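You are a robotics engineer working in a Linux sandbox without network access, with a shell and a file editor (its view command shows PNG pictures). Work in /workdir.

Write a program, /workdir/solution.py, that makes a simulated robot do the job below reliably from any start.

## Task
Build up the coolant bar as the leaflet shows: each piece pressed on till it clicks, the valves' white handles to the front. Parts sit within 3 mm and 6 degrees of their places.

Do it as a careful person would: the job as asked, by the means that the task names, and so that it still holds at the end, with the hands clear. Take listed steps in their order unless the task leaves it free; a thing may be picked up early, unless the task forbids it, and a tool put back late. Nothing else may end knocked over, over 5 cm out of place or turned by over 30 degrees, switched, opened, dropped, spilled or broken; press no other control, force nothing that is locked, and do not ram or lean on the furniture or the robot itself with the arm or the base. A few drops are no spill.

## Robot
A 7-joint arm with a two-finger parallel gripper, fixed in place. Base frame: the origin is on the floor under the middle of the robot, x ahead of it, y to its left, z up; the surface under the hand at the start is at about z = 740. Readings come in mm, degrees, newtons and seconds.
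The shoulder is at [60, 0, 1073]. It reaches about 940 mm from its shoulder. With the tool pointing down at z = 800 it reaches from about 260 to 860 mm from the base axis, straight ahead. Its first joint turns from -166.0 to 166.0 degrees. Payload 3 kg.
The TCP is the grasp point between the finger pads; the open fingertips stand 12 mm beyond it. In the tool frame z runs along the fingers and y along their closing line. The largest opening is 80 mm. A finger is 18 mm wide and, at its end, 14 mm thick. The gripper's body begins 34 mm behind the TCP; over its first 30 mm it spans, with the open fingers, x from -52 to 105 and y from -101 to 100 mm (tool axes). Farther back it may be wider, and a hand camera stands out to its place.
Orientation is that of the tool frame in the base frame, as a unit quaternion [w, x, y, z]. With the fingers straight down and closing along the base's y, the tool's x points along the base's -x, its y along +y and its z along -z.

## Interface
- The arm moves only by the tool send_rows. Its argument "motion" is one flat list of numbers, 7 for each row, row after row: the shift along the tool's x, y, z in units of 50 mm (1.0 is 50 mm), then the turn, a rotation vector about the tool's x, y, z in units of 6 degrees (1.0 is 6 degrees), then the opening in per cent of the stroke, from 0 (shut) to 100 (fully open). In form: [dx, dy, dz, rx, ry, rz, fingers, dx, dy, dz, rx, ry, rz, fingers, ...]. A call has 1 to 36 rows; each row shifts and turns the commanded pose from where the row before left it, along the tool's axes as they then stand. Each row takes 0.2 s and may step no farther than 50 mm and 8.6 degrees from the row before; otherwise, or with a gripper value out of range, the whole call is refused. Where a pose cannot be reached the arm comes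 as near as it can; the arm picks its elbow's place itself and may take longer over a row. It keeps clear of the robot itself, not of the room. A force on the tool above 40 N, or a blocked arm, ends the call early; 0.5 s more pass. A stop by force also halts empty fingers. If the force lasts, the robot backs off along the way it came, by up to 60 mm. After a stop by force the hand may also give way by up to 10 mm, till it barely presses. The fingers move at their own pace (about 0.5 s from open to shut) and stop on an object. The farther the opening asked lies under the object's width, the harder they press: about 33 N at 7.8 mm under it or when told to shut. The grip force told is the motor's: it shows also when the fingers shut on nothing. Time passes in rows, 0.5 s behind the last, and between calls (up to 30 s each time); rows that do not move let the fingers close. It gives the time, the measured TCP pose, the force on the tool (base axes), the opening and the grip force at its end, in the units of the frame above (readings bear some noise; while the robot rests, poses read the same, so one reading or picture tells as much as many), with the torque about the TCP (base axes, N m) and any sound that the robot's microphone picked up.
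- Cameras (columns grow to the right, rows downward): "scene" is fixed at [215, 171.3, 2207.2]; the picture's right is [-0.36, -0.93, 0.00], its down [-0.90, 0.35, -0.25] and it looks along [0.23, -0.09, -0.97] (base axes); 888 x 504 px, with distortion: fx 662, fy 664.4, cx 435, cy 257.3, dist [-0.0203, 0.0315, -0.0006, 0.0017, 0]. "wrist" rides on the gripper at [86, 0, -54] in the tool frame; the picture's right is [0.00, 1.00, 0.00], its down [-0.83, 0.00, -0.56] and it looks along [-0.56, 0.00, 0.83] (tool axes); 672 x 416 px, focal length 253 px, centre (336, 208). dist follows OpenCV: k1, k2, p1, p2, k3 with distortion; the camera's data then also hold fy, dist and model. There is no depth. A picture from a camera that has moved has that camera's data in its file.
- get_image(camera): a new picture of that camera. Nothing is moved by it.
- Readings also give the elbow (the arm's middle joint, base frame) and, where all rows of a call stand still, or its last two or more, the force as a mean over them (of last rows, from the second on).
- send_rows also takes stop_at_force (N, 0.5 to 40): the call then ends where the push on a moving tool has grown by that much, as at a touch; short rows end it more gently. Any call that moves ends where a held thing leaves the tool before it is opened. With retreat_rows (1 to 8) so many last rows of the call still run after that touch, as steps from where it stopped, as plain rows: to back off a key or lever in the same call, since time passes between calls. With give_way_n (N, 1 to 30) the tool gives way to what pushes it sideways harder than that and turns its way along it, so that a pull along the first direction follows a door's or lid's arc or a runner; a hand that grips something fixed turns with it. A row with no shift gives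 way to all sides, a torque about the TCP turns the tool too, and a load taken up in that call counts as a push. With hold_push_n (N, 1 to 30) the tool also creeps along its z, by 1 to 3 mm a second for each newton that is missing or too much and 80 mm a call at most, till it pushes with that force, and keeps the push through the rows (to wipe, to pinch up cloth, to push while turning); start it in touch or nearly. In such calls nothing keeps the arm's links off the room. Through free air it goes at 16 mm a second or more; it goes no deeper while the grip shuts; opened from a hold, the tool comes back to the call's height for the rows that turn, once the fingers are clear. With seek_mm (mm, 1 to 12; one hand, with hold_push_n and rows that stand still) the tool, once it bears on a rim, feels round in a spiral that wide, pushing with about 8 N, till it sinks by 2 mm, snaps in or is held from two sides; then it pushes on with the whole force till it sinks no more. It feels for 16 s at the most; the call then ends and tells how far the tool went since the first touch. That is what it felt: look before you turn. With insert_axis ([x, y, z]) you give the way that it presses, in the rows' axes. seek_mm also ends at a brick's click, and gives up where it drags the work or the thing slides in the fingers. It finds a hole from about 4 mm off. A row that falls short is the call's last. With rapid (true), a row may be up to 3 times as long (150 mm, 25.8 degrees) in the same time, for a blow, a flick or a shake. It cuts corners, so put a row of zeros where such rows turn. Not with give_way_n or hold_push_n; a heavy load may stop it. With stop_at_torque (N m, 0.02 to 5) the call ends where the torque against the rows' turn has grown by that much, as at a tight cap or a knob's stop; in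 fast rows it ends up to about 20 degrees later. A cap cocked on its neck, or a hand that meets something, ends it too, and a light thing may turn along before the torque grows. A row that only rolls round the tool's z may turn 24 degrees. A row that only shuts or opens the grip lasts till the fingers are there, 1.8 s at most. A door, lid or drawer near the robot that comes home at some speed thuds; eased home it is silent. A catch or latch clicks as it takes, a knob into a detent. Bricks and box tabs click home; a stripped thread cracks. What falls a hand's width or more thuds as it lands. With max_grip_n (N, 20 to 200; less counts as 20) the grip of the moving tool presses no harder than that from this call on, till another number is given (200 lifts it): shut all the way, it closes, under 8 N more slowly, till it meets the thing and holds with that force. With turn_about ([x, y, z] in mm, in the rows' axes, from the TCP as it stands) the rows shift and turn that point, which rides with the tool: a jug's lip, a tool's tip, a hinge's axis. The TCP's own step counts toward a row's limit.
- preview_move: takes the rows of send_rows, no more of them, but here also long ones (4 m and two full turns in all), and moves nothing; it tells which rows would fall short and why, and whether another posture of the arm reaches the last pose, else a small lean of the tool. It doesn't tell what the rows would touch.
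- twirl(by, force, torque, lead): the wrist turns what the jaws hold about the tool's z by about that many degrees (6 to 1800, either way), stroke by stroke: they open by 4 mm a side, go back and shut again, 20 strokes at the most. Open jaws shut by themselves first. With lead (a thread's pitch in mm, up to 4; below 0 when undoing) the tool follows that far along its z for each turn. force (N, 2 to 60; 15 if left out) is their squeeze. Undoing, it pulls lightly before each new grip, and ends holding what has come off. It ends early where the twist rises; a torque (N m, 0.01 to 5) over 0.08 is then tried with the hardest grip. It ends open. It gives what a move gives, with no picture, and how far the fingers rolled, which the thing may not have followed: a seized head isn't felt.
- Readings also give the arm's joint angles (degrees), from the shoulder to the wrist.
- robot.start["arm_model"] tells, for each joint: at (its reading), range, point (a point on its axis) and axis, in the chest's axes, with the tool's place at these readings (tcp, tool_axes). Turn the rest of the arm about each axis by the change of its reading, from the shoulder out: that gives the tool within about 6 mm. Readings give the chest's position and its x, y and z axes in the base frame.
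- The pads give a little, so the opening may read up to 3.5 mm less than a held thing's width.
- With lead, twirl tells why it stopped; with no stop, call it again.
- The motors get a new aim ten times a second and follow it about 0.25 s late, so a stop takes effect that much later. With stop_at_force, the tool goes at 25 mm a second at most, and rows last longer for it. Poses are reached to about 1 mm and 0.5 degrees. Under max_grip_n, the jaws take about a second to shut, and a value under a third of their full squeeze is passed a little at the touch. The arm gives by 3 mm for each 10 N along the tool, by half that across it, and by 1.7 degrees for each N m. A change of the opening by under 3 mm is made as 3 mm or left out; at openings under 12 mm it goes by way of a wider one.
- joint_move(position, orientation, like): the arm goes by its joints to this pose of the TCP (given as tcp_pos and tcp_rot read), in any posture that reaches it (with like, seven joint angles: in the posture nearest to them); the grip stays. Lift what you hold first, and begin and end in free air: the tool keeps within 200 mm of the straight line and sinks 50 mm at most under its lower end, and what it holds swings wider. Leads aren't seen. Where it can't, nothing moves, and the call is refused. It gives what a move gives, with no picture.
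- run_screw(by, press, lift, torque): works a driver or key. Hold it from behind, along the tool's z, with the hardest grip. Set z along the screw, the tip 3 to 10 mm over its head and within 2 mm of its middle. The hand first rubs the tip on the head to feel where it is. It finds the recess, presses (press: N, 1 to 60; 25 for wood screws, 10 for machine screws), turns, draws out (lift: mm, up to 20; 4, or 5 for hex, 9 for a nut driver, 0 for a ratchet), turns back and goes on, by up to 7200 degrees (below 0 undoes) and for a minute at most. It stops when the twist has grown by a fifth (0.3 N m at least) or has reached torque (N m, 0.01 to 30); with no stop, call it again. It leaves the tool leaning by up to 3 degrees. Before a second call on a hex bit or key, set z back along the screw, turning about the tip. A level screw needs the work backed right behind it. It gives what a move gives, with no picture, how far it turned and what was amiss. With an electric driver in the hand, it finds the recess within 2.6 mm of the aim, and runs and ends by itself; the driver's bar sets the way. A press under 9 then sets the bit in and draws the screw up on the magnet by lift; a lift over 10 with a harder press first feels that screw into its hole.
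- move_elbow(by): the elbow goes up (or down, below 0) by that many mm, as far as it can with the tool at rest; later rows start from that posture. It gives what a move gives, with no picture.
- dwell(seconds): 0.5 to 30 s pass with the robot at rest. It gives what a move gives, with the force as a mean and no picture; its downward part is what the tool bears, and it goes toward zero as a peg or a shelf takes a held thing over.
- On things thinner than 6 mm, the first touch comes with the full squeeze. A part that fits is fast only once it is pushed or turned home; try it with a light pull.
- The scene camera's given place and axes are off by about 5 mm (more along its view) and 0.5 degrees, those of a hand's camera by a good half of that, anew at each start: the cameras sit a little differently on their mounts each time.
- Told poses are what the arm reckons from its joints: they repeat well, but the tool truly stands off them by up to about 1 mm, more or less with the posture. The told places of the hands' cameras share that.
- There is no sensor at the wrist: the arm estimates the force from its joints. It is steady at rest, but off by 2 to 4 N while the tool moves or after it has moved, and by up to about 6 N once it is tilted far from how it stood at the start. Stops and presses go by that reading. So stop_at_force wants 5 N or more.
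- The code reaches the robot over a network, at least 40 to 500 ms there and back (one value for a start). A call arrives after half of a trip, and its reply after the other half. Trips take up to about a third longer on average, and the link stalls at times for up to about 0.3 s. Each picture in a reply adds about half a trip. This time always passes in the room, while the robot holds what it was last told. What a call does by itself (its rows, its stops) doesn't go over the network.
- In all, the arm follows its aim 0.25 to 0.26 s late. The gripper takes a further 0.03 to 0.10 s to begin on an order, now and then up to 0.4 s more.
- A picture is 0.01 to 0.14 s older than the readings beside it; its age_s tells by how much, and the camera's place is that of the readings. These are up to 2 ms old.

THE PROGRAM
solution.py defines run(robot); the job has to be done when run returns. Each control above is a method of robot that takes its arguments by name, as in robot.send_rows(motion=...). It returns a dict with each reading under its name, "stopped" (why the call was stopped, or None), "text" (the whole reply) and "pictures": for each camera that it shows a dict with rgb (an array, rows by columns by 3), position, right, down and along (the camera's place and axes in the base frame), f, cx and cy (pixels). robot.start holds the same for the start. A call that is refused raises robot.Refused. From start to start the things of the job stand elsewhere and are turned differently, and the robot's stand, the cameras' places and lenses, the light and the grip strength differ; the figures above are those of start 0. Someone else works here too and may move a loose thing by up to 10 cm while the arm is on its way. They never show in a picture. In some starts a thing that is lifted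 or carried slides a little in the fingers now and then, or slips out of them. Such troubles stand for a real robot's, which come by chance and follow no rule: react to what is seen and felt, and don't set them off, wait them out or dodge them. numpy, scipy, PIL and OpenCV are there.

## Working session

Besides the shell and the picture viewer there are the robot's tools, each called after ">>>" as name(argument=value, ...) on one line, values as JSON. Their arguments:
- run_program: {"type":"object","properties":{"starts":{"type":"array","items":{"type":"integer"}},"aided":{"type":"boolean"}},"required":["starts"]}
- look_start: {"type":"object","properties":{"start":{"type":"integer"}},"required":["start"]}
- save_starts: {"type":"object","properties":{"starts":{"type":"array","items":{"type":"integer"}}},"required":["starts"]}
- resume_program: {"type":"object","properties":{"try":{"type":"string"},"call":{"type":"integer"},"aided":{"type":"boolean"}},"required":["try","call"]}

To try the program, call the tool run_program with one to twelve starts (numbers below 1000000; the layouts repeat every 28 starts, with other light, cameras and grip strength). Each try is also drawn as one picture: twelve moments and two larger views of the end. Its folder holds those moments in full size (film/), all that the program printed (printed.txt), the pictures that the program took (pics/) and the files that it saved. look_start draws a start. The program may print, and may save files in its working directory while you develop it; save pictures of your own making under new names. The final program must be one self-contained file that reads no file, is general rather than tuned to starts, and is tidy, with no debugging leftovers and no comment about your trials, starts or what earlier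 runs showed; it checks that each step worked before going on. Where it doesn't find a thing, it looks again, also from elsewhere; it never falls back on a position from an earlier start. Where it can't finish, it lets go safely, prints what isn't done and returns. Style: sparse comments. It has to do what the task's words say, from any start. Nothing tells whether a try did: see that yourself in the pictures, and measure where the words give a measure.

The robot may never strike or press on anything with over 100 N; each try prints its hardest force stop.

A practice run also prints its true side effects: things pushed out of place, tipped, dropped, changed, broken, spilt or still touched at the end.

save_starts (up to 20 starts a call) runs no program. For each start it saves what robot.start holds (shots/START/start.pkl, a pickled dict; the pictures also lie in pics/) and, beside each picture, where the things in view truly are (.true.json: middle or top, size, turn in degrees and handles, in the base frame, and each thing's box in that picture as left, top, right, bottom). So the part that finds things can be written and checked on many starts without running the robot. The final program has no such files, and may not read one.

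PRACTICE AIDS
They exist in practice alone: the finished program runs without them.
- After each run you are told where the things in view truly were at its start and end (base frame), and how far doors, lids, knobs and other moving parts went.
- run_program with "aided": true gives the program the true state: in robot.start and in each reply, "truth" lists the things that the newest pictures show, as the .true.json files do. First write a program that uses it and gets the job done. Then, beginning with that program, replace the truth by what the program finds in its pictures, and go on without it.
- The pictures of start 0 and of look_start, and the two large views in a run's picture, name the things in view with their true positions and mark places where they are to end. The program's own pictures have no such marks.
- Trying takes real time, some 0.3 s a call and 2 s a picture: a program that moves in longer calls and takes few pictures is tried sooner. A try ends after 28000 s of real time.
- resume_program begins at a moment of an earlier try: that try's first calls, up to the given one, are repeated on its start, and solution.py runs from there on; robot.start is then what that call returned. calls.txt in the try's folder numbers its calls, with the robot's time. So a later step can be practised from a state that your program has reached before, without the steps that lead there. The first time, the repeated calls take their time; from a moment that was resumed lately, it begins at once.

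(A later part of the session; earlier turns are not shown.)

```bash
cd /workdir && cat src/e_plan.py src/f_arm.py
```

```text
# ---------------------------------------------------------------- planning

def lattice(x, y, z, step):
    """Points over the faces of a box."""
    P = corners(*[np.linspace(a, b, int(np.ceil((b - a) / step)) + 1) for a, b in (x, y, z)])
    return P[((P == P.min(0)) | (P == P.max(0))).any(1)]


def spheres(radius, *points):
    P = np.concatenate(points)
    return np.column_stack([P, np.full(len(P), radius)])


def carried(T, balls):
    centres = apply(T, balls[..., :3])
    return np.concatenate([centres, np.broadcast_to(balls[..., 3:], centres.shape[:-1] + (1,))], -1)


FINGER = spheres(0, lattice((-9, 9), (0, 14), (-6, 12.5), 4.7), lattice((-9.5, 9.5), (6, 21), (-13, -13), 7.5),
                 lattice((-10.5, 10.5), (10, 26), (-20, -20), 8), lattice((-10.5, 10.5), (1, 27), (-34, -26), 9))
PALM = np.concatenate([
    spheres(4, lattice((-14.5, 14.5), (-28, 28), (-37, -37), 7.5), lattice((-51, -28), (-15, 15), (-90, -47), 12),
            apply(CAMERA, lattice((-11, 11), (-11, 11), (-22, -2), 11))),
    spheres(9, corners((-10, 0, 10), np.r_[-87:-30:11, 32:88:11], (-41,)), np.linspace((25, 0, -98), (92, 0, -70), 7)),
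    spheres(24, corners((0,), np.linspace(-82, 82, 13), (-62,))),
    spheres(40, corners((0,), np.linspace(-74, 74, 7), (-92, -130))),
    spheres(56, corners((0,), (0,), (-150, -190, -230, -270)))])
HAND = np.concatenate([FINGER, FINGER * (1, -1, 1, 1), PALM])
SPREAD = np.outer(np.repeat([0.5, -0.5, 0], [len(FINGER), len(FINGER), len(PALM)]), (0, 1, 0, 0))
ARM = {2: spheres(65, [(82, 0, 0), (0, 0, -80)]), 3: spheres(65, [(-80, 95, 0)]),
       4: np.r_[spheres(62, [(0, 50, 0), (0, 0, -220)]), spheres(48, [(0, 55, -175), (0, 80, -125), (0, 80, -70)])],
       5: spheres(62, [(0, 0, 0), (80, 30, 0), (80, -10, 0)])}
DOWN = np.diag([-1.0, 1.0, -1.0])
FAR, NEAR, LIFT = 115.0, 55.0, 60.0


def hand(opening):
    return HAND + np.multiply.outer(opening, SPREAD)


def hull(shape):
    """Spheres that cover a part."""
    return np.column_stack([shape.centres, np.linalg.norm(shape.halves, axis=1)])


def backed(T, mm):
    return shifted(T, -np.asarray(mm, float)[..., None] * T[..., :3, 2])


def camera_at(position, bearing, pitch):
    """Tool pose whose camera looks along a bearing, and downward by pitch."""
    R = turn(EZ, bearing) @ turn(EY, pitch - 55.8) @ DOWN
    return pose(R, position - R @ CAMERA[:3, 3])


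def vantage(point, bearing, pitch, distance):
    return camera_at(point - distance * turn(EZ, bearing) @ turn(EY, pitch) @ EX, bearing, pitch)


def seats(name):
    """Where a part can be gripped: the height on its axis, the width there, the spins that fit, and a cost."""
    length = PARTS[name].length
    ball = (length - 6.6, 18.6, None, 0.8)
    more = {"cap": [(10.5, 25.3, None, 0.5), (20.5, 20.2, None, 2)], "rose": [(33.5, 33.4, None, 0)],
            "jet": [(10.5, 25.3, None, 0.5), (29, 16.6, None, 4)], "fan": [(34, 7.6, (0, 180), 0)],
            "valve": [(28, 22.4, np.r_[60:121:15, 240:301:15], 0), ball],
            "pipe": [(6.5 + rise, 25.3, None, rise / 150) for rise in np.arange(PITCH, length - 25, PITCH)] + [ball]}
    return [(6.5, 25.3, None, 0)] + more[kind(name)]


def strain(Q, T):
    """How awkward postures are: near a stop, twisted or nearly singular."""
    rest = np.array([heading(T[:3, 3]), 0, 0, 110, 0, 70, -45])
    stops = ((2 * Q - JOINT_LOW - JOINT_HIGH) / (JOINT_HIGH - JOINT_LOW)) ** 10
    comfort = ((Q - rest) / 100) ** 2 * (0.4, 0.1, 0.4, 0.1, 0.2, 0.1, 0.05)
    weakest = np.linalg.svd(jacobian(link_frames(Q)), compute_uv=False)[:, -1]
    return (2 * stops + comfort).sum(1) + (0.12 / weakest) ** 2


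def slant(rows, width):
    """Cost of tool poses, given by their third rows, for leaning; infinite where the hand would meet the bench."""
    tilt, cant = np.degrees(np.arccos(np.clip(-rows[:, 2], -1, 1))), np.degrees(np.arcsin(np.clip(rows[:, 1], -1, 1)))
    costs = 0.7 * (tilt / 45) ** 2 + (tilt / 90) ** 6 + (cant / 20) ** 2
    costs[(tilt > 100) | (np.abs(cant) > 38)] = np.inf
    able, balls = np.flatnonzero(np.isfinite(costs)), hand(width)
    lowest = (rows[able, :3] @ balls[:, :3].T - balls[:, 3]).min(1) + rows[able, 3]
    costs[able[lowest < BENCH + 0.8]] = np.inf
    return costs


def overreach(tools):
    return np.where(stretch(tools) < 717, np.maximum(stretch(tools) - 680, 0) / 16, np.inf)


def tightness(room):
    return np.where(room > 0.8, 2.5 * np.exp(-room / 2.5), np.inf)


def pushed(points, spots, ways, steps):
    """Roughly how a thing slides as fingertips go from these spots along these ways: its motion after each step."""
    centre, index = points.mean(0), np.arange(len(spots))
    inertia = points[:, :2].var(0).sum()
    M, track = pose(p=0 * spots), []
    for step in steps:
        X, pivot = apply(M, points), apply(M, centre)
        offsets = (X - (spots + step * ways)[:, None]) * (1, 1, 0)
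        nearest = np.linalg.norm(offsets, axis=-1).argmin(1)
        force = unit(unit(offsets[index, nearest]) + 0.4 * ways)
        torque = np.cross(X[index, nearest] - pivot, force)[:, 2]
        gain = np.maximum(12 - np.linalg.norm(offsets[index, nearest], axis=-1), 0) / (1 + torque ** 2 / inertia)
        turning = pose(turn(EZ, np.degrees(gain * torque / inertia)))
        M = pose(p=pivot + gain[:, None] * force) @ turning @ pose(p=-pivot) @ M
        track.append(M)
    return np.stack(track, 1)


@dataclass
class Stance:
    """A tool pose at a part, with the postures backed off from it and lifted from it."""
    T: np.ndarray
    back: np.ndarray
    up: np.ndarray
    cost: float


@dataclass
class Plan:
    """How to take a part (grip is the tool's pose in the part's frame) and where to bring it."""
    grip: np.ndarray
    width: float
    opening: float
    start: Stance
    end: Stance
    cost: float


class Planner:
    def __init__(self, scene, arm):
        self.scene, self.arm, self.random = scene, arm, np.random.default_rng(0)

    def room(self, balls, bodies, cap=12.0, floor=BENCH):
        """Least gap between sets of spheres and their surroundings, up to a cap."""
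        P, r = balls[..., :3].reshape(-1, 3), balls[..., 3].ravel()
        column = np.hypot(P[:, 0] - SHOULDER[0], P[:, 1]) - 130 + 3 * np.maximum(P[:, 2] - SHOULDER[2] - 70, 0)
        gap = np.minimum(P[:, 2] - floor, column)
        for distance, top, face in self.scene.heaps:
            low = np.flatnonzero(P[:, 2] - r < top + cap)
            away = np.maximum(distance[self.scene.cell(P[low])], P[low, 2] - top)
            gap[low] = np.minimum(gap[low], away if face is None else np.maximum(away, P[low] @ face[:3] + face[3]))
        centre = (P.min(0) + P.max(0)) / 2
        extent = np.linalg.norm(P.max(0) - centre) + r.max() + cap
        for body in bodies:
            if np.linalg.norm(body.middle - centre) < extent + body.shape.span:
                X = apply(body.T, body.shape.points)
                near = np.flatnonzero(P[:, 2] - r < X[:, 2].max() + cap)
                outside = np.maximum(X.min(0) - P[near], P[near] - X.max(0)).max(1)
                near = near[outside < r[near] + cap]
                gap[near] = np.minimum(gap[near], body.distance(P[near]))
        return np.minimum((gap - r).reshape(balls.shape[:-1]).min(-1), cap)

    def arm_room(self, Q, bodies):
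        frames = link_frames(Q)
        return self.room(np.concatenate([carried(frames[i], balls) for i, balls in ARM.items()], -2), bodies, 60)

    def posture(self, T, paths, bodies):
        """The easiest posture at T from which the arm can follow these paths: its cost, itself and the paths' ends."""
        Q = postures(T)
        if len(Q):
            room = self.arm_room(Q, bodies)
            costs = strain(Q, T) + 2 * np.exp(-room.clip(0) / 15) + 0.15 * (((Q - self.arm.q) / 100) ** 2).sum(1)
            costs[room < 10] = np.inf
            for i in np.argsort(costs)[:13:4]:
                if costs[i] < 14:
                    tracks = [follow(Q[i], path) for path in paths]
                    if all(t is not None and self.arm_room(t, bodies).min() > 10 for t in tracks):
                        return costs[i], Q[i], [track[-1] for track in tracks]
        return None

    def stance(self, T, width, opening, part, bodies, onward=None):
        """Checks that the hand can come to T, leave it upward or backward, and go on to another pose."""
        backs, ups = line(T, backed(T, FAR), 12), line(T, shifted(T, LIFT * EZ), 12)
        paths = [backs[1::2], ups] if onward is None else [backs[1::2], line(T, onward, 10, 8)]
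        room = min(self.room(carried(backs, hand(opening)), bodies + [part]).min(),
                   self.room(carried(paths[1], hand(width)), bodies).min())
        found = room > 0.8 and self.posture(T, paths, bodies + [part])
        if not found:
            return None
        return Stance(T, *found[2], found[0] + 0.5 * tightness(room))

    def holds(self, name, goals):
        """Ways to hold a part where it is, each as cost, tool pose, grip, width and opening."""
        body, bodies, found = self.scene.things[name], self.scene.others(name), []
        lies = np.unique(np.array([T[2] for _, T in goals]).round(2), axis=0)
        fees = [min(c for c, T in goals if np.abs(T[2] - lie).max() < 0.011) for lie in lies]
        step = 7.5 if np.linalg.norm(body.middle - SHOULDER) < 915 else 3.75
        for height, width, spins, cost in seats(name):
            if spins is None:
                spins = heading(body.T[2, :2]) + np.arange(0, 360, 2 * step if abs(body.T[2, 2]) > 0.7 else step)
            spin, lean, depth = corners(spins, np.arange(-180, 180, step), (3, 6, 8.5)).T
            grips = backed(pose(turn(EZ, spin) @ turn(EY, lean) @ DOWN, height * EZ), depth)
            tools = body.T @ grips
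            grips = grips if keyed(name) else pose(turn(EZ, -spin)) @ grips
            costs = cost + 0.7 * ((depth - 3) / 5.5) ** 2 + np.interp(lean, (0, 40, 110, 130), (0, 1.5, 1.5, 0))
            costs += slant(tools[:, 2], width) + overreach(tools)
            keep = np.flatnonzero(np.isfinite(costs))
            costs[keep] += np.min([fee + slant(lie @ grips[keep], width) for fee, lie in zip(fees, lies)], 0)
            keep = np.flatnonzero(np.isfinite(costs))
            _, first, same = np.unique(grips[keep].round(2).reshape(-1, 16), axis=0, return_index=True,
                                       return_inverse=True)
            own = np.array([body.shape.distances(balls[:, :3]).min(1) - balls[:, 3]
                            for balls in carried(grips[keep[first]], hand(width))]).reshape(len(first), len(HAND))
            pads, palm = own[:, :-len(PALM)].min(1), own[:, -len(PALM):].min(1)
            costs[keep] += np.where(pads > -0.9, tightness(palm), np.inf)[same.ravel()]
            keep = np.flatnonzero(np.isfinite(costs))
            for batch in (keep[i:i + 150] for i in range(0, len(keep), 150)):
                for gap, extra in ((5.5, 0), (2.8, 0.8)):
                    room = self.room(carried(tools[batch], hand(width + 2 * gap)), bodies, 9)
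                    found += [(c, tools[i], grips[i], width, width + 2 * gap)
                              for c, i in zip(costs[batch] + extra + tightness(room), batch) if np.isfinite(c)]
        return found

    def landing(self, name, grip, width, opening, goals):
        """The best of these (cost, pose) goals for a part in the hand."""
        bodies = self.scene.others(name)
        places = np.array([T for _, T in goals])
        costs = np.array([c for c, _ in goals]) + slant((places @ grip)[:, 2], width) + overreach(places @ grip)
        able = np.flatnonzero(np.isfinite(costs))
        if len(able):
            costs[able] += tightness(self.room(carried(places[able] @ grip, hand(opening)), bodies)) - costs.min()
        best = None
        for i in np.argsort(costs):
            if costs[i] + 0.8 > (best.cost if best else 30):
                break
            stance = self.stance(places[i] @ grip, width, opening, Body(PARTS[name], places[i]), bodies)
            if stance:
                stance.cost += costs[i]
                best = stance if best is None or stance.cost < best.cost else best
        return best

    def parking(self, name, grip=None):
        """Goals on a free stretch of the bench, from which a part is easy to take. For one in hand, any will do."""
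        scene, goals = self.scene, []
        aside = np.abs(wrap(heading(scene.grid) - heading(scene.things["bar"].middle)))
        merit = np.minimum(scene.space(name), 110) - 0.3 * (np.abs(np.linalg.norm(scene.grid, axis=-1) - 520) + aside)
        for _ in range(2):
            spot = scene.grid.reshape(-1, 3)[merit.argmax()]
            merit[np.linalg.norm(scene.grid - spot, axis=-1) < 130] = -np.inf
            for R in resting(name):
                if R[2, 2] > 0.9 and PARTS[name].length < 110:
                    goals += [(0, laid(PARTS[name], turn(EZ, yaw), spot, BENCH)) for yaw in range(0, 360, 30)]
                elif abs(R[2, 2]) < 0.9:
                    cost = 2 + 3 * (angle(R[:, 2], -spot) / 90) ** 2
                    for flip in (0,) if kind(name) == "valve" else (0, 180):
                        goals.append((cost, laid(PARTS[name], R @ turn(EZ, flip), spot, BENCH)))
            for yaw in range(0, 360, 30) if grip is not None else ():
                T = laid(PARTS[name], turn(EZ, yaw) @ DOWN @ grip[:3, :3].T, spot, BENCH)
                goals.append((12, shifted(T, max(BENCH + 16 - (T @ grip)[2, 3], 0) * EZ)))
        return goals

    def plan(self, name, goals=None, nudge=None, like=None, shun=()):
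        """A way to bring a part to one of the goals, or, with nudge, to move it by that much without lifting it."""
        part, bodies = self.scene.things[name], self.scene.others(name)
        holds = self.holds(name, goals or [(0, nudge @ part.T)])
        if not holds:
            return None
        tools, costs = np.array([h[1] for h in holds]), np.array([h[0] for h in holds])

        def alike(T, mm, degrees):
            return ((np.linalg.norm(tools[:, :3, 3] - T[:3, 3], axis=1) < mm)
                    & (angle(tools[:, :3, 2], T[:3, 2]) < degrees) & (angle(tools[:, :3, 0], T[:3, 0]) < degrees))

        if like is not None:
            costs -= 2.0 * alike(like, 12, 12)
        for T in shun:
            costs += 3.0 * alike(T, 15, 25)
        best, landings, done, budget = None, {}, np.zeros(len(holds), bool), 600
        for i in np.argsort(costs):
            _, T, grip, width, opening = holds[i]
            key = (grip.round(2).tobytes(), opening)
            if budget < 0 or best and costs[i] + 1.5 > best.cost:
                break
            if done[i] or landings.get(key, True) is None:
                continue
            start = end = self.stance(T, width, opening, part, bodies, None if nudge is None else nudge @ T)
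            budget -= 1
            if start and nudge is None:
                if key not in landings:
                    landings[key] = self.landing(name, grip, width, opening, goals)
                    budget -= 8
                end = landings[key]
            if start and end:
                cost = costs[i] + start.cost + (end.cost if nudge is None else 0)
                if best is None or cost < best.cost:
                    best = Plan(grip, width, opening, start, end, cost)
                done |= alike(T, 12, 10)
                budget -= 50
        return best

    def pushes(self, name):
        """Pushes that bring a part into the open, the best first, each as the fingertip's first and last spot."""
        part, bodies = self.scene.things[name], self.scene.others(name)
        points, around = apply(part.T, PROBES[name][0]), np.arange(-100, 101, 4.0)
        spots = part.middle * (1, 1, 0) + corners(around, around, (0,))
        offsets = (points - spots[:, None]) * (1, 1, 0)
        toward = offsets[np.arange(len(spots)), np.linalg.norm(offsets, axis=-1).argmin(1)]
        close = np.abs(np.linalg.norm(toward, axis=1) - 22) < 8
        close &= self.room(spheres(9, spots + (BENCH + 24) * EZ)[:, None], bodies) > 1
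        if not close.any():
            return []
        ways = level((heading(toward[close])[:, None] + (-45, -20, 0, 20, 45)).ravel())
        spots, steps = np.repeat(spots[close], 5, 0), np.arange(4, 133, 4.0)
        moves = pushed(points, spots, ways, steps)
        free = self.room(carried(moves, spheres(0, points[:30])), bodies, 2, -np.inf) > 0.5
        i, k = np.nonzero(np.cumprod(free, 1) * (steps % 20 == 8) * (steps > 10))
        ends = moves[i, k] @ part.T
        _, first, same = np.unique(np.round(np.c_[ends[:, :2, 3] / 9, ends[:, :2, 2] * 4]), axis=0, return_index=True,
                                   return_inverse=True)
        across = heading(part.T[:3, 2]) + (np.arange(0, 360, 45) if abs(part.T[2, 2]) > 0.7 else np.array([0, 180]))
        ease = np.full(len(first), -8.0)
        for (height, width, spins, _), yaw in itertools.product(seats(name), across if len(i) else ()):
            if spins is None:
                tools = moves[i, k][first] @ pose(turn(EZ, yaw) @ DOWN, apply(part.T, height * EZ) + 4 * EZ)
                ease = np.maximum(ease, self.room(carried(tools, hand(width + 8)[::2]), bodies, 18, -np.inf))
        middles = apply(ends, part.shape.middle)
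        merit = ease[same.ravel()] - 0.04 * steps[k] - 0.1 * np.maximum(np.linalg.norm(middles[:, :2], axis=1) - 780, 0)
        merit += 0.1 * np.minimum(self.scene.space(name)[self.scene.cell(middles)], 60)
        merit -= 0.03 * angle(ways[i], (points.mean(0) - spots[i]) * (1, 1, 0))
        return [(spots[i[n]], spots[i[n]] + steps[k[n]] * ways[i[n]]) for n in np.argsort(-merit)]

    def shove(self, name):
        """A way to push a part into the open with the shut fingers."""
        part, bodies = self.scene.things[name], self.scene.others(name)
        tilt, yaw, height = corners((0, 18, 36, -12, -25), np.arange(0, 360, 30), (3, 7.5, 13.5)).T
        R = (turn(level(heading(part.middle) - 90), tilt)
             @ turn(EZ, heading(self.scene.things["bar"].T[:3, 0]) + yaw) @ DOWN)
        rise = BENCH + height - apply(pose(R), hand(0)[:, :3])[..., 2].min(1)
        tools = pose(R, rise[:, None] * EZ - 8 * R[:, :, 2] * (1, 1, 0))
        points, starts, budget = apply(part.T, PROBES[name][0]), {}, 150
        for first, last in self.pushes(name):
            if first.tobytes() not in starts:
                starts[first.tobytes()] = self.room(carried(shifted(tools, first), hand(0)), bodies + [part], 4)
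            touched = points[np.argsort(np.linalg.norm((points - first)[:, :2], axis=1))[:6]]
            able = np.flatnonzero((starts[first.tobytes()] > 1.5) & (BENCH + height < touched[:, 2].mean() + 1))
            for spot in np.linspace(last, first, int(np.linalg.norm(last - first) / 7), endpoint=False):
                if len(able):
                    able = able[self.room(carried(shifted(tools[able], spot), hand(0)), bodies, 4) > 1.5]
            for i in sorted(able, key=lambda i: height[i] + abs(tilt[i]) / 9 - starts[first.tobytes()][i])[:12]:
                T, onward = shifted(tools[i], first), shifted(tools[i], last)
                start = self.stance(T, 0, 0, part, bodies, onward)
                end = start and self.stance(onward, 0, 0, self.scene.things["bar"], bodies)
                if end and start.cost < 5:
                    return Plan(inverse(part.T) @ T, 0, 0, start, end, start.cost)
                budget -= 1
            if budget < 0:
                break
        return None

    def route(self, start, goal, balls, bodies, leeway=0):
        """Postures that lead from one posture to another, clear of everything. With leeway they go higher."""
        def rooms(Q):
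            tools = tool_pose(Q)
            return np.minimum(self.room(carried(tools, balls), bodies, 30), self.arm_room(Q, bodies)), tools[:, :3, 3]

        ends, places = rooms(np.array([start, goal]))

        def clear(a, b):
            room, at = rooms(np.linspace(a, b, int(np.abs(b - a).max() / 2) + 2))
            needed = (ends - 2 + 0.12 * np.linalg.norm(at[:, None] - places, axis=-1)).min(1)
            return (room > np.minimum(needed, 26)).all()

        def raised(q, effort):
            T = tool_pose(q)
            rise = 55 * EZ - self.random.uniform(0, 45) * level(heading(T[:3, 3]) + self.random.normal(0, 50))
            track = follow(q, line(T, shifted(T, effort * rise), 40))
            if track is not None:
                return track[-1]
            change = effort * (np.array([0, -9, 0, 4, 0, 0, 0]) + self.random.normal(0, 2, 7))
            return np.clip(q + change, JOINT_LOW + 5, JOINT_HIGH - 5)

        if not leeway and len(strides(start, goal)) < 3 and clear(start, goal):
            return [goal]
        for rise in (20, 60, 110, 170, 240) if leeway < 2 else ():
            stops = arched(start, goal, rise + 90 * leeway)
            if all(map(clear, [start] + stops, stops)):
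                return stops
        firsts, lasts = [[start]], [[goal]]
        for effort in np.minimum(np.arange(1, 20, 0.5), 5):
            for mine, theirs in ((firsts, lasts), (lasts, firsts)):
                branch = mine[self.random.integers(len(mine)) if effort > 3 else 0]
                via = raised(branch[-1], effort * self.random.uniform(0.5, 1.2))
                if clear(branch[-1], via):
                    mine.append(branch + [via])
                    for other in theirs[:1] + theirs[1:][-2:]:
                        if clear(via, other[-1]):
                            stops = mine[-1] + other[::-1]
                            return (stops if mine is firsts else stops[::-1])[1:]
        raise Trouble("no clear way for the arm")


# ---------------------------------------------------------------- moving

class Arm:
    """The latest readings, and the pose that the robot has been told to hold: its aim."""

    def __init__(self, robot):
        self.robot, self.opening, self.clicked = robot, 80.0, False
        self.read(robot.start)
        self.aim = self.T

    def read(self, reply):
        w, x, y, z = reply["tcp_rot"]
        self.T = pose(Rotation.from_quat([x, y, z, w]).as_matrix(), reply["tcp_pos"])
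        self.q, self.force, self.width = np.array(reply["joint angles"]), np.array(reply["force"]), reply["width"]
        self.clicked |= any(row.startswith("heard") and "snap" in row for row in reply.get("text", "").splitlines())
        self.stopped = reply.get("stopped")
        if self.stopped:
            self.aim = self.T

    def call(self, control, aim, **arguments):
        try:
            reply = getattr(self.robot, control)(**arguments)
        except self.robot.Refused as refusal:
            raise Refusal(f"a move was refused: {refusal}")
        self.aim = aim
        self.read(reply)
        if self.stopped and "stop_at_force" not in arguments:
            raise Trouble(f"a move was stopped: {self.stopped}")

    def send(self, path, **options):
        """Leads the aim along these poses."""
        for first in range(0, len(path), 36):
            part = path[first:first + 36]
            steps = inverse(np.concatenate([self.aim[None], part[:-1]])) @ part
            rows = np.column_stack([steps[:, :3, 3] / 50, rotvec(steps[:, :3, :3]) / 6,
                                    np.full(len(part), min(self.opening / 0.8, 100))])
            self.call("send_rows", part[-1], motion=rows.ravel().tolist(), **options)
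            if self.stopped:
                return

    def aim_for(self, T):
        return pose(T[:3, :3] @ self.T[:3, :3].T @ self.aim[:3, :3], T[:3, 3] + self.aim[:3, 3] - self.T[:3, 3])

    def move(self, T, mm=20, **options):
        """Goes straight to T, by so many mm a row."""
        self.send(line(self.aim, self.aim_for(T), mm, min(mm, 6)), **options)
        if not self.stopped and apart(self.T, T)[0] > 8:
            self.aim = self.T
            raise Trouble("the arm fell short")

    def settle(self, T, mm=12):
        for _ in range(3):
            self.move(T, mm)
            shift, rot = apart(self.T, T)
            if shift < 0.45 and rot < 0.35:
                break

    def grip(self, opening):
        if opening != self.opening:
            self.opening = opening
            self.send(np.array([self.aim] * 2))

    def travel(self, route):
        for goal in route:
            for q in strides(self.q, goal):
                T = tool_pose(q)
                x, y, z, w = Rotation.from_matrix(T[:3, :3]).as_quat().tolist()
                self.call("joint_move", T, position=T[:3, 3].tolist(), orientation=[w, x, y, z], like=q.tolist())
        self.call("dwell", self.aim, seconds=0.5)

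    def press(self, home):
        """Pushes straight down toward a tool pose until there is a click, then takes the load off.

        It gives up early if the part bears on top of the ball instead of going over it.
        """
        free_aim, idle = self.aim_for(home), self.force[2]
        lead, height = np.zeros(6), self.T[2, 3] - home[2, 3]
        self.clicked = False
        while not self.clicked:
            push, above = self.force[2] - idle, self.T[2, 3] - home[2, 3]
            if push > (8 if above > 8.8 else 33) or above < -5 or height < -30:
                break
            height -= 2.5 if push < 10 else 1.5
            lead += 0.7 * np.r_[(home - self.T)[:2, 3], 0, rotvec(home[:3, :3] @ self.T[:3, :3].T)]
            lead = np.clip(lead, -0.6 - 0.15 * max(push, 0), 0.6 + 0.15 * max(push, 0))
            aim = pose(twist(lead)[:3, :3] @ free_aim[:3, :3], free_aim[:3, 3] + lead[:3] + height * EZ)
            self.send(line(self.aim, aim, 1.3))
        rest = self.T[2, 3] - home[2, 3] + 0.03 * (self.force[2] - idle)
        self.send(line(self.aim, shifted(free_aim, rest * EZ), 3))
        return self.clicked
```

```bash
cd /workdir && cat src/a_base.py src/b_shapes.py; cat dev/hook.py
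```

```text
"""Builds up the coolant bar: cap, valves, pipes and nozzles, in the leaflet's order.

Lengths are in mm and angles in degrees. A pose is a 4 x 4 matrix in the base frame.
"""
import copy
import itertools
from dataclasses import dataclass

import cv2
import numpy as np
from scipy import ndimage
from scipy.spatial.transform import Rotation

BENCH = 740.0
EX, EY, EZ = np.eye(3)


class Trouble(Exception):
    """A step did not work out."""


class Refusal(Trouble):
    """The robot would not make a move."""


# ---------------------------------------------------------------- geometry

def unit(v):
    v = np.asarray(v, float)
    return v / np.maximum(np.linalg.norm(v, axis=-1, keepdims=True), 1e-12)


def turn(axis, degrees):
    angle = np.radians(np.asarray(degrees, float))
    return Rotation.from_rotvec(unit(axis) * angle[..., None]).as_matrix()


def pose(R=np.eye(3), p=(0, 0, 0)):
    R, p = np.asarray(R, float), np.asarray(p, float)
    T = np.zeros(np.broadcast_shapes(R.shape[:-2], p.shape[:-1]) + (4, 4))
    T[..., :3, :3], T[..., :3, 3], T[..., 3, 3] = R, p, 1
    return T


def inverse(T):
    R = np.swapaxes(T[..., :3, :3], -1, -2)
    return pose(R, -(R @ T[..., :3, 3:])[..., 0])


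def apply(T, points):
    points = np.asarray(points, float)
    if points.ndim == 1:
        return T[..., :3, :3] @ points + T[..., :3, 3]
    return points @ np.swapaxes(T[..., :3, :3], -1, -2) + T[..., None, :3, 3]


def shifted(T, by):
    return pose(T[..., :3, :3], T[..., :3, 3] + by)


def turned(T, R, about):
    return pose(R, about - R @ about) @ T


def twist(x):
    """Pose from a shift and a rotation vector in degrees."""
    return pose(Rotation.from_rotvec(x[3:], degrees=True).as_matrix(), x[:3])


def rotvec(R):
    return Rotation.from_matrix(R).as_rotvec(degrees=True)


def apart(A, B):
    """Distance and angle between two poses."""
    return np.linalg.norm(A[:3, 3] - B[:3, 3]), np.linalg.norm(rotvec(A[:3, :3].T @ B[:3, :3]))


def angle(a, b):
    return np.degrees(np.arccos(np.clip((unit(a) * unit(b)).sum(-1), -1, 1)))


def heading(v):
    return np.degrees(np.arctan2(v[..., 1], v[..., 0]))


def level(degrees):
    a = np.radians(np.asarray(degrees, float))
    return np.stack([np.cos(a), np.sin(a), 0 * a], -1)


def wrap(degrees):
    return (degrees + 180) % 360 - 180


def swing(a, b):
    """The smallest rotation that takes direction a to direction b."""
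    return turn(np.cross(a, b) + 1e-9 * EX, angle(a, b))


def line(A, B, mm, degrees=6):
    """Poses from A (left out) to B, in even steps."""
    shift, rot = apart(A, B)
    t = np.linspace(0, 1, int(max(1, np.ceil(shift / mm), np.ceil(rot / degrees))) + 1)[1:, None]
    steps = Rotation.from_rotvec(t * rotvec(A[:3, :3].T @ B[:3, :3]), degrees=True).as_matrix()
    return pose(A[:3, :3] @ steps, A[:3, 3] + t * (B[:3, 3] - A[:3, 3]))


def corners(x, y, z):
    return np.array(list(itertools.product(x, y, z)), float)


# ---------------------------------------------------------------- kinematics

SHOULDER = np.array([60.0, 0.0, 1073.0])
JOINT_LOW = np.array([-164.0, -99, -164, 6, -164, -33, -209])
JOINT_HIGH = np.array([164.0, 99, 164, 174, 164, 179, 119])
JOINT_SIGN = np.array([1, 1, 1, -1, 1, -1, 1])
JOINT_ZERO = np.array([0, 0, 0, 0, 0, 180, 45])
LINKS = [(0, 0, 0), (0, -90, 0), (0, 90, 316), (82.5, 90, 0), (-82.5, -90, 384), (0, 90, 0), (88, 90, 0)]
TOOL = pose(turn(EZ, 135), (0, 0, 207))


def link_frames(q):
    """Frames of the seven links, then of the tool, for joint readings q."""
    theta = np.radians(np.asarray(q, float) * JOINT_SIGN + JOINT_ZERO)
    T, frames = pose(p=SHOULDER), []
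    for i, (a, alpha, d) in enumerate(LINKS):
        c, s = np.cos(theta[..., i]), np.sin(theta[..., i])
        ca, sa = np.cos(np.radians(alpha)), np.sin(np.radians(alpha))
        step = np.zeros(c.shape + (4, 4))
        step[..., 0, 0], step[..., 0, 1] = c, -s
        step[..., 1, 0], step[..., 1, 1], step[..., 1, 2] = s * ca, c * ca, -sa
        step[..., 2, 0], step[..., 2, 1], step[..., 2, 2] = s * sa, c * sa, ca
        step[..., :, 3] = a, -sa * d, ca * d, 1
        T = T @ step
        frames.append(T)
    return frames + [T @ TOOL]


def tool_pose(q):
    return link_frames(q)[-1]


def joint_room(q):
    return np.minimum(q - JOINT_LOW, JOINT_HIGH - q).min(-1)


def postures(T):
    """Joint readings that reach tool pose T, sampled along the last joint."""
    T7 = T @ inverse(TOOL)
    q7 = np.radians(np.tile(np.arange(-160, 161, 2.0), 2))
    branch = np.repeat([1, -1], len(q7) // 2)
    x6 = np.cos(q7)[:, None] * T7[:3, 0] - np.sin(q7)[:, None] * T7[:3, 1]
    y6 = -T7[:3, 2]
    back = SHOULDER - (T7[:3, 3] - 88 * x6)
    upper, fore = np.hypot(316, 82.5), np.hypot(384, 82.5)
    with np.errstate(invalid="ignore"):
        q4 = np.arccos((upper ** 2 + fore ** 2 - (back ** 2).sum(1)) / (2 * upper * fore))
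        q4 += np.arctan2(384, 82.5) + np.arctan2(316, 82.5) - 2 * np.pi
        across = 82.5 - 82.5 * np.cos(q4) - 316 * np.sin(q4)
        along = 82.5 * np.sin(q4) - 316 * np.cos(q4) - 384
        bx, by = (back * x6).sum(1), back @ y6
        q6 = np.arctan2(bx, by) + branch * np.arccos(along / np.hypot(bx, by))
    z5 = np.sin(q6)[:, None] * x6 + np.cos(q6)[:, None] * y6
    x5 = np.cos(q6)[:, None] * x6 - np.sin(q6)[:, None] * y6
    y5 = np.cross(z5, x5)
    q5 = np.arctan2(-(back * y5).sum(1) / across, (back * x5).sum(1) / across)
    x4 = np.cos(q5)[:, None] * x5 - np.sin(q5)[:, None] * y5
    x3 = np.cos(q4)[:, None] * x4 - np.sin(q4)[:, None] * z5
    z3 = np.sin(q4)[:, None] * x4 + np.cos(q4)[:, None] * z5
    y3 = np.cross(z3, x3)
    found = []
    for s in (1, -1):
        q1, q2 = np.arctan2(s * z3[:, 1], s * z3[:, 0]), s * np.arccos(np.clip(z3[:, 2], -1, 1))
        q3 = np.arctan2(s * y3[:, 2], -s * x3[:, 2])
        found.append((np.degrees(np.c_[q1, q2, q3, q4, q5, q6, q7]) - JOINT_ZERO) * JOINT_SIGN)
    q = np.concatenate(found)
    q[:, 5] = wrap(q[:, 5])
    q = q[np.isfinite(q).all(1)]
    return q[joint_room(q) > 0]


def jacobian(frames):
    axes = np.stack([F[..., :3, 2] for F in frames[:7]], -2) * JOINT_SIGN[:, None]
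    arms = frames[-1][..., None, :3, 3] - np.stack([F[..., :3, 3] for F in frames[:7]], -2)
    return np.swapaxes(np.concatenate([np.cross(axes, arms) / 300, axes], -1), -1, -2)


def stretch(tools):
    """Least distance from the shoulder to the wrist, for each tool pose."""
    x, y, z = np.moveaxis(apply(TOOL @ inverse(tools), SHOULDER), -1, 0)
    return np.hypot(np.hypot(x, y) - 88, z)


def strides(a, b):
    """Postures from a (left out) to b, close enough for the robot to keep to the line between them."""
    return np.linspace(a, b, int(np.ceil((np.abs(b - a) / (45, 40, 45, 45, 60, 60, 75)).max())) + 1)[1:]


def arched(a, b, rise):
    """Postures from a (left out) to b that lead the tool round the robot in an arch."""
    t = np.linspace(0, 1, max(len(strides(a, b)), 2) + 2)[1:-1, None]
    ends = tool_pose(np.array([a, b]))[:, :3, 3]
    polar = np.c_[heading(ends), np.hypot(*ends[:, :2].T), ends[:, 2]]
    bearing, radius, height = (polar[0] + t * (polar[1] - polar[0])).T
    places = level(bearing) * radius[:, None] + (height[:, None] + rise * np.sin(np.pi * t) ** 0.3) * EZ
    Q = a + t * (b - a)
    for _ in range(12):
        frames = link_frames(Q)
        J, miss = jacobian(frames)[:, :3], (places - frames[-1][:, :3, 3])[..., None] / 300
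        step = J.swapaxes(1, 2) @ np.linalg.solve(J @ J.swapaxes(1, 2) + 0.2 * np.eye(3), miss)
        Q = np.clip(Q + np.degrees(step[..., 0]), JOINT_LOW + 5, JOINT_HIGH - (5, 5, 5, 20, 5, 5, 5))
    return [*Q, b]


def follow(q, path):
    """Joint readings along a path of tool poses, or None where the arm would fall short."""
    track = []
    for T in path:
        before = q
        for _ in range(8):
            frames = link_frames(q)
            tool = frames[-1]
            miss = np.r_[(T - tool)[:3, 3] / 300, np.radians(rotvec(T[:3, :3] @ tool[:3, :3].T))]
            if np.abs(miss).max() < 1e-3:
                break
            J = jacobian(frames)
            q = q + np.degrees(J.T @ np.linalg.solve(J @ J.T + 2e-4 * np.eye(6), miss))
        else:
            return None
        if joint_room(q) < 3 or q[3] < 36 or np.abs(q - before).max() > 25:
            return None
        track.append(q)
    return np.array(track)


# ---------------------------------------------------------------- shapes

UNSEEN, OTHER, WOOD, WHITE, BLACK, RED, GREEN, YELLOW, BLUE = range(9)


def lathe(*rings, sides=24):
    """Corners of a turned solid, from (height, radius) pairs."""
    return np.concatenate([level(np.arange(sides) * 360 / sides) * r + z * EZ for z, r in rings])


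def block(x, y, *z):
    return corners((-x, x), (-y, y), z)


def blade(foot, tip, count=4):
    """Slices of a tapered blade, from its (half width, half thickness, height) at both ends."""
    sections = [block(*section) for section in np.linspace(foot, tip, count + 1)]
    return [np.r_[a, b] for a, b in zip(sections, sections[1:])]


class Shape:
    """Convex pieces, each a colour with its corners. Boxes and cylinders round them serve for clearances."""

    def __init__(self, pieces):
        self.pieces = pieces
        self.colour = pieces[0][0]
        self.colours = np.array([colour for colour, _ in pieces])
        self.points = np.concatenate([V for _, V in pieces])
        ends = np.cumsum([len(V) for _, V in pieces])
        self.slices = [slice(a, b) for a, b in zip([0, *ends], ends)]
        low, high = (np.array([f(V, 0) for _, V in pieces]) for f in (np.min, np.max))
        self.centres, self.halves = (low + high) / 2, (high - low) / 2
        self.radii = self.halves[:, 0] * [len(V) > 16 for _, V in pieces]
        self.length = high[:, 2].max()
        self.middle = EZ * self.length / 2
        self.span = np.linalg.norm(self.points - self.middle, axis=1).max()

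    def distances(self, points):
        """Signed distance of each point from each piece."""
        d = np.abs(points[..., None, :] - self.centres) - self.halves
        x, y, z = d[..., 0] + self.radii, d[..., 1] + self.radii, d[..., 2]
        side = np.hypot(np.maximum(x, 0), np.maximum(y, 0)) + np.minimum(np.maximum(x, y), 0) - self.radii
        return np.hypot(np.maximum(side, 0), np.maximum(z, 0)) + np.minimum(np.maximum(side, z), 0)


class Body:
    def __init__(self, shape, T):
        self.shape, self.T = shape, T

    @property
    def middle(self):
        return apply(self.T, self.shape.middle)

    def distance(self, points):
        return self.shape.distances(apply(inverse(self.T), points)).min(-1)


# A part's origin is the mouth of its socket, and its z runs up the axis. A valve's handle is at -y.
SOCKET = lathe((0, 11.8), (2, 12.3), (5, 12.55), (8.5, 12.65), (12, 11.8), (15.7, 7.5))
BALL = lathe(*[(z, np.sqrt(9.3 ** 2 - z ** 2)) for z in (-7, -4.5, -2, 0, 2, 4.5, 6.6)])
SEAT = 5.2
PITCH = 21.5


def pipe(links):
    rises = [EZ * PITCH * i for i in range(links + 1)]
    pieces = [V + rise for rise in rises[:-1] for V in (SOCKET, lathe((15, 7.1), (22, 7.1)))]
    return Shape([(BLACK, V) for V in pieces + [BALL + rises[-1] + EZ * SEAT]])


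def valve(colour):
    body = [SOCKET, lathe((8, 11.2), (38, 11.2), (39, 10.6)), lathe((36, 7.1), (44, 7.1)), BALL + EZ * (44.8 + SEAT)]
    stem = apply(pose(turn(EX, 90), 27.6 * EZ), lathe((10.5, 5), (16.5, 5), sides=8))
    handle = [corners((-3.1, 3.1), (-28.4, -16.5), (16.5, 38.8)), stem]
    return Shape([(colour, V) for V in body] + [(WHITE, V) for V in handle])


def nozzle(*pieces):
    return Shape([(BLUE, V) for V in (SOCKET * (1.025, 1.025, 1),) + pieces])


PARTS = {
    "cap": Shape([(BLACK, SOCKET), (BLACK, lathe((10, 10.1), (22.7, 10.1), (23.7, 9)))]),
    "red valve": valve(RED), "green valve": valve(GREEN), "yellow valve": valve(YELLOW),
    "long pipe": pipe(6), "medium pipe": pipe(4), "short pipe": pipe(2),
    "jet": nozzle(*[lathe((z, 12.5 - z / 5), (z + 6, 11.3 - z / 5)) for z in range(14, 50, 6)]),
    "fan": nozzle(*blade((9.1, 4, 14), (21.6, 3.5, 42.5)), block(21.7, 3.5, 42.5, 46)),
    "rose": nozzle(lathe((14, 7.1), (23.1, 10.8)), lathe((23.1, 10.8), (29.4, 16.7), (37.8, 16.7))),
}

# The bar's origin is on the bench under its middle; x runs to the right and y to the back.
PORTS = {RED: -97.5, BLACK: -32.5, GREEN: 32.5, YELLOW: 97.5}
PORT_HEIGHT = 50.5
NUT = lathe((39.8, 15), (45.5, 15), sides=6) @ turn(EZ, 30)
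BAR = Shape([(OTHER, block(123, 19, 0, 40)), (OTHER, block(141, 13, 0, 6)),
             (OTHER, corners((-9, 9), (19, 46), (11, 29)))]
            + [(colour, NUT + EX * x) for colour, x in PORTS.items()]
            + [(BLACK, V + EX * x) for x in PORTS.values()
               for V in (BALL + EZ * (PORT_HEIGHT + SEAT), lathe((46, 7.1), (50, 7.1)))])


def board(half, columns):
    pegs = [lathe((12, 8), (23, 8)) + (x, y, 0) for x in columns for y in (-40, 40)]
    return Shape([(WHITE, V) for V in [block(half, 74.8, 0, 12)] + pegs])


BOARDS = {"pipe board": board(99.8, (-65, 0, 65)), "valve board": board(69.8, (-38, 38))}

CAMERA = pose(np.array([[0, 1, 0], [-0.8267, 0, -0.5627], [-0.5627, 0, 0.8267]]).T, (86, 0, -54))


def fingers(width):
    """Convex pieces of both fingers, in the tool's frame."""
    tip = corners((-9, 9), (0, 14), (-6, 12.5))
    shank = np.r_[corners((-9, 9), (4, 17), (-4,)), corners((-10.5, 10.5), (12, 27), (-24, -36))]
    root = corners((-10.5, 10.5), (0, 27), (-25, -36))
    return [(V + EY * width / 2) * (1, side, 1) for side in (1, -1) for V in (tip, shank, root)]


# DEV HOOK
import pickle as _pk, time as _tm, traceback as _tb, os as _os
np.set_printoptions(precision=1, suppress=True, linewidth=200)
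_TN = {'cap': 'blanking cap', 'jet': 'jet nozzle', 'fan': 'fan nozzle', 'rose': 'rose nozzle', **{f'{c} pipe': f'{c} jointed pipe' for c in ('long', 'short', 'medium')}}
class _D: log = None; truth = {}; t = 0; n = 0; depth = 0; calls = 0; job = None
def _log(*a): print(f'{_D.t:6.0f} c{_D.calls}', ' ' * _D.depth, *a, file=_D.log, flush=True)
class _Proxy:
    def __init__(s, r): s._r = r; s.start = r.start; s.Refused = r.Refused
    def __getattr__(s, k):
        f = getattr(s._r, k)
        def g(**a):
            try: o = f(**a)
            except s.Refused as e: _log(k, 'REFUSED', e, _D.job.arm.q, np.array(a.get('like', 0)), _D.job.arm.T[:3, 3], np.array(a.get('position', 0))); raise
            _D.calls += 1; _D.t = o.get('time', _D.t)
            if k == 'get_image':
                _D.truth = {t['name']: t for t in o.get('truth', [])}; _D.n += 1; j = _D.job
                p = dict(o['pictures']['wrist']); p['rgb'] = cv2.imencode('.png', p['rgb'], [cv2.IMWRITE_PNG_COMPRESSION, 1])[1]
                _pk.dump(dict(pic=p, truth=_D.truth, width=j.arm.width, q=j.arm.q, things={n: b.T for n, b in j.things.items()}, mounted=set(j.mounted),
                              load=j.load and vars(j.load), lens=j.lens and vars(j.lens)), open(f'v{_D.n:03d}.pkl', 'wb'))
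            else:
                h = [l for l in o['text'].splitlines() if l.startswith('heard')]
                if o.get('stopped') or h or _D.verbose: _log(k, 'stopped', o.get('stopped'), h, np.array(o['tcp_pos']) - _D.ref, o['force'], o['width'])
            return o
        return g
_D.verbose = False; _D.ref = np.zeros(3)
def _vs(name, T):
    t = _D.truth.get(_TN.get(name, name))
    if t is None: return ''
    P = PARTS[name].points; e = apply(T, (P.min(0) + P.max(0)) / 2) - t['centre']
    return f'err {e} tilt {angle(T[:3, 2], EZ):.1f}/{t["tilt"]}' + (f' yaw {wrap(heading(T[:3, 0]) - t["yaw"]):.0f}' if keyed(name) and t['tilt'] < 30 else '')
def _stk(j, port):
    B = inverse(j.things['bar'].T); out = []
    for n in j.stack(port):
        T = B @ j.things[n].T; top = apply(T, EZ * (PARTS[n].length - 6.6)) - (PORTS[port], 0, 0); t = _D.truth.get(_TN.get(n, n))
        out.append(f'{n[:3]} top{top[:2]} lean{np.degrees(T[:2, 2])}' + (f' yaw{heading(T[:3, 0]):.0f}' if keyed(n) else '') + f' m{j.misfit(n):.1f} ' + _vs(n, j.things[n].T))
    return ' | '.join(out)
def _wrap(cls, name, before=None, after=None):
    f = getattr(cls, name, None)
    if f is None: return
    def g(s, *a, **k):
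        if before: _log(name, before(s, *a, **k))
        _D.depth += bool(before); t0 = _tm.process_time()
        try: r = f(s, *a, **k)
        except Trouble as e:
            if before: _log(name, 'TROUBLE', e)
            raise
        finally: _D.depth -= bool(before)
        _D.cpu = _tm.process_time() - t0
        if after: _log(name + ' ->', after(s, r, *a, **k))
        return r
    setattr(cls, name, g)
def _pl(s, p, name, *a, **k):
    if p is None: return f'{name} None {_D.cpu:.0f}s'
    return f'{name} c{p.cost:.1f}({p.start.cost:.1f},{p.end.cost:.1f}) lean{np.degrees(np.arctan2(p.grip[2, 0], -p.grip[2, 2])):.0f} z{p.grip[2, 3]:.0f} w{p.width:.0f}/{p.opening:.0f} tilt{angle(p.start.T[:3, 2], -EZ):.0f} {_D.cpu:.0f}s'
def _pr(s, home): _D.verbose = True; _D.ref = home[:3, 3]; return f'tilt {angle(home[:3, 2], -EZ):.0f} dir {home[:2, 2]} q {s.q.round().astype(int)} idle {s.force}'
def _pe(s, r, home): _D.verbose = False; _D.ref = np.zeros(3); return f'{r} rot {rotvec(s.T[:3, :3] @ home[:3, :3].T)}'
def _ih(s, g, v):
    d = inverse(g) @ s.load.grip
    return f'v{_D.n} moved {d[:3, 3]} {rotvec(d[:3, :3])} ' + _vs(s.load.name, v.tool @ inverse(g))
_wrap(Planner, 'plan', after=_pl); _wrap(Arm, 'press', _pr, _pe)
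for _n in ('take', 'trim', 'relocate', 'true_up', 'push'): _wrap(Job, _n, lambda s, n, *a, **k: n)
for _n in ('mount', 'park', 'first_survey', 'recover', 'loosen', 'withdraw'): _wrap(Job, _n, lambda s, *a: ' '.join(map(str, a)))
_wrap(Job, 'survey', lambda s, *a: '', lambda s, r, *a: f'v{_D.n} eye {s.lens.error * (1, 1, 1, 100, 100, 100)} missing {[n for n in PARTS if n not in s.things]} {_D.cpu:.0f}s')
_wrap(Job, 'watch', after=lambda s, r, n, *a: f'v{_D.n} ' + _vs(n, s.things[n].T))
_wrap(Job, 'close_on', after=lambda s, r, *a: f'w {s.arm.width} F {s.arm.force}')
_wrap(Job, 'in_hand', after=_ih); _wrap(Job, 'anchor', after=lambda s, r, *a: r)
_wrap(Job, 'fit_stack', after=lambda s, r, port, views, lift=0.3, **k: f'v{_D.n} n{len(views)} sh{(np.array(r) * 100).astype(int)} shift{views[-1].shift} ' + (_stk(s, port) if lift < 1 else ''))
_wrap(Planner, 'shove', after=lambda s, p, n: p and f'{p.start.T[:3, 3]} to {p.end.T[:3, 3]} tilt {angle(p.start.T[:3, 2], -EZ):.0f} {_D.cpu:.0f}s')
_init = Job.__init__
def _ini(s, r): _D.job = s; _init(s, r)
Job.__init__ = _ini
_run = run
def run(robot):
    _D.log = open('log.txt', 'w')
    try: _run(_Proxy(robot))
    except Exception: _log(_tb.format_exc()); print(_tb.format_exc()[-500:])
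    j = _D.job; _log('END', sorted(j.mounted)); print('t', _D.t, 'mounted', len(j.mounted))
    _pk.dump(dict(heaps=j.scene.heaps, bench=j.scene.bench, g0=j.scene.grid[0, 0], things={n: b.T for n, b in j.things.items()}), open('scene.pkl', 'wb'))
```

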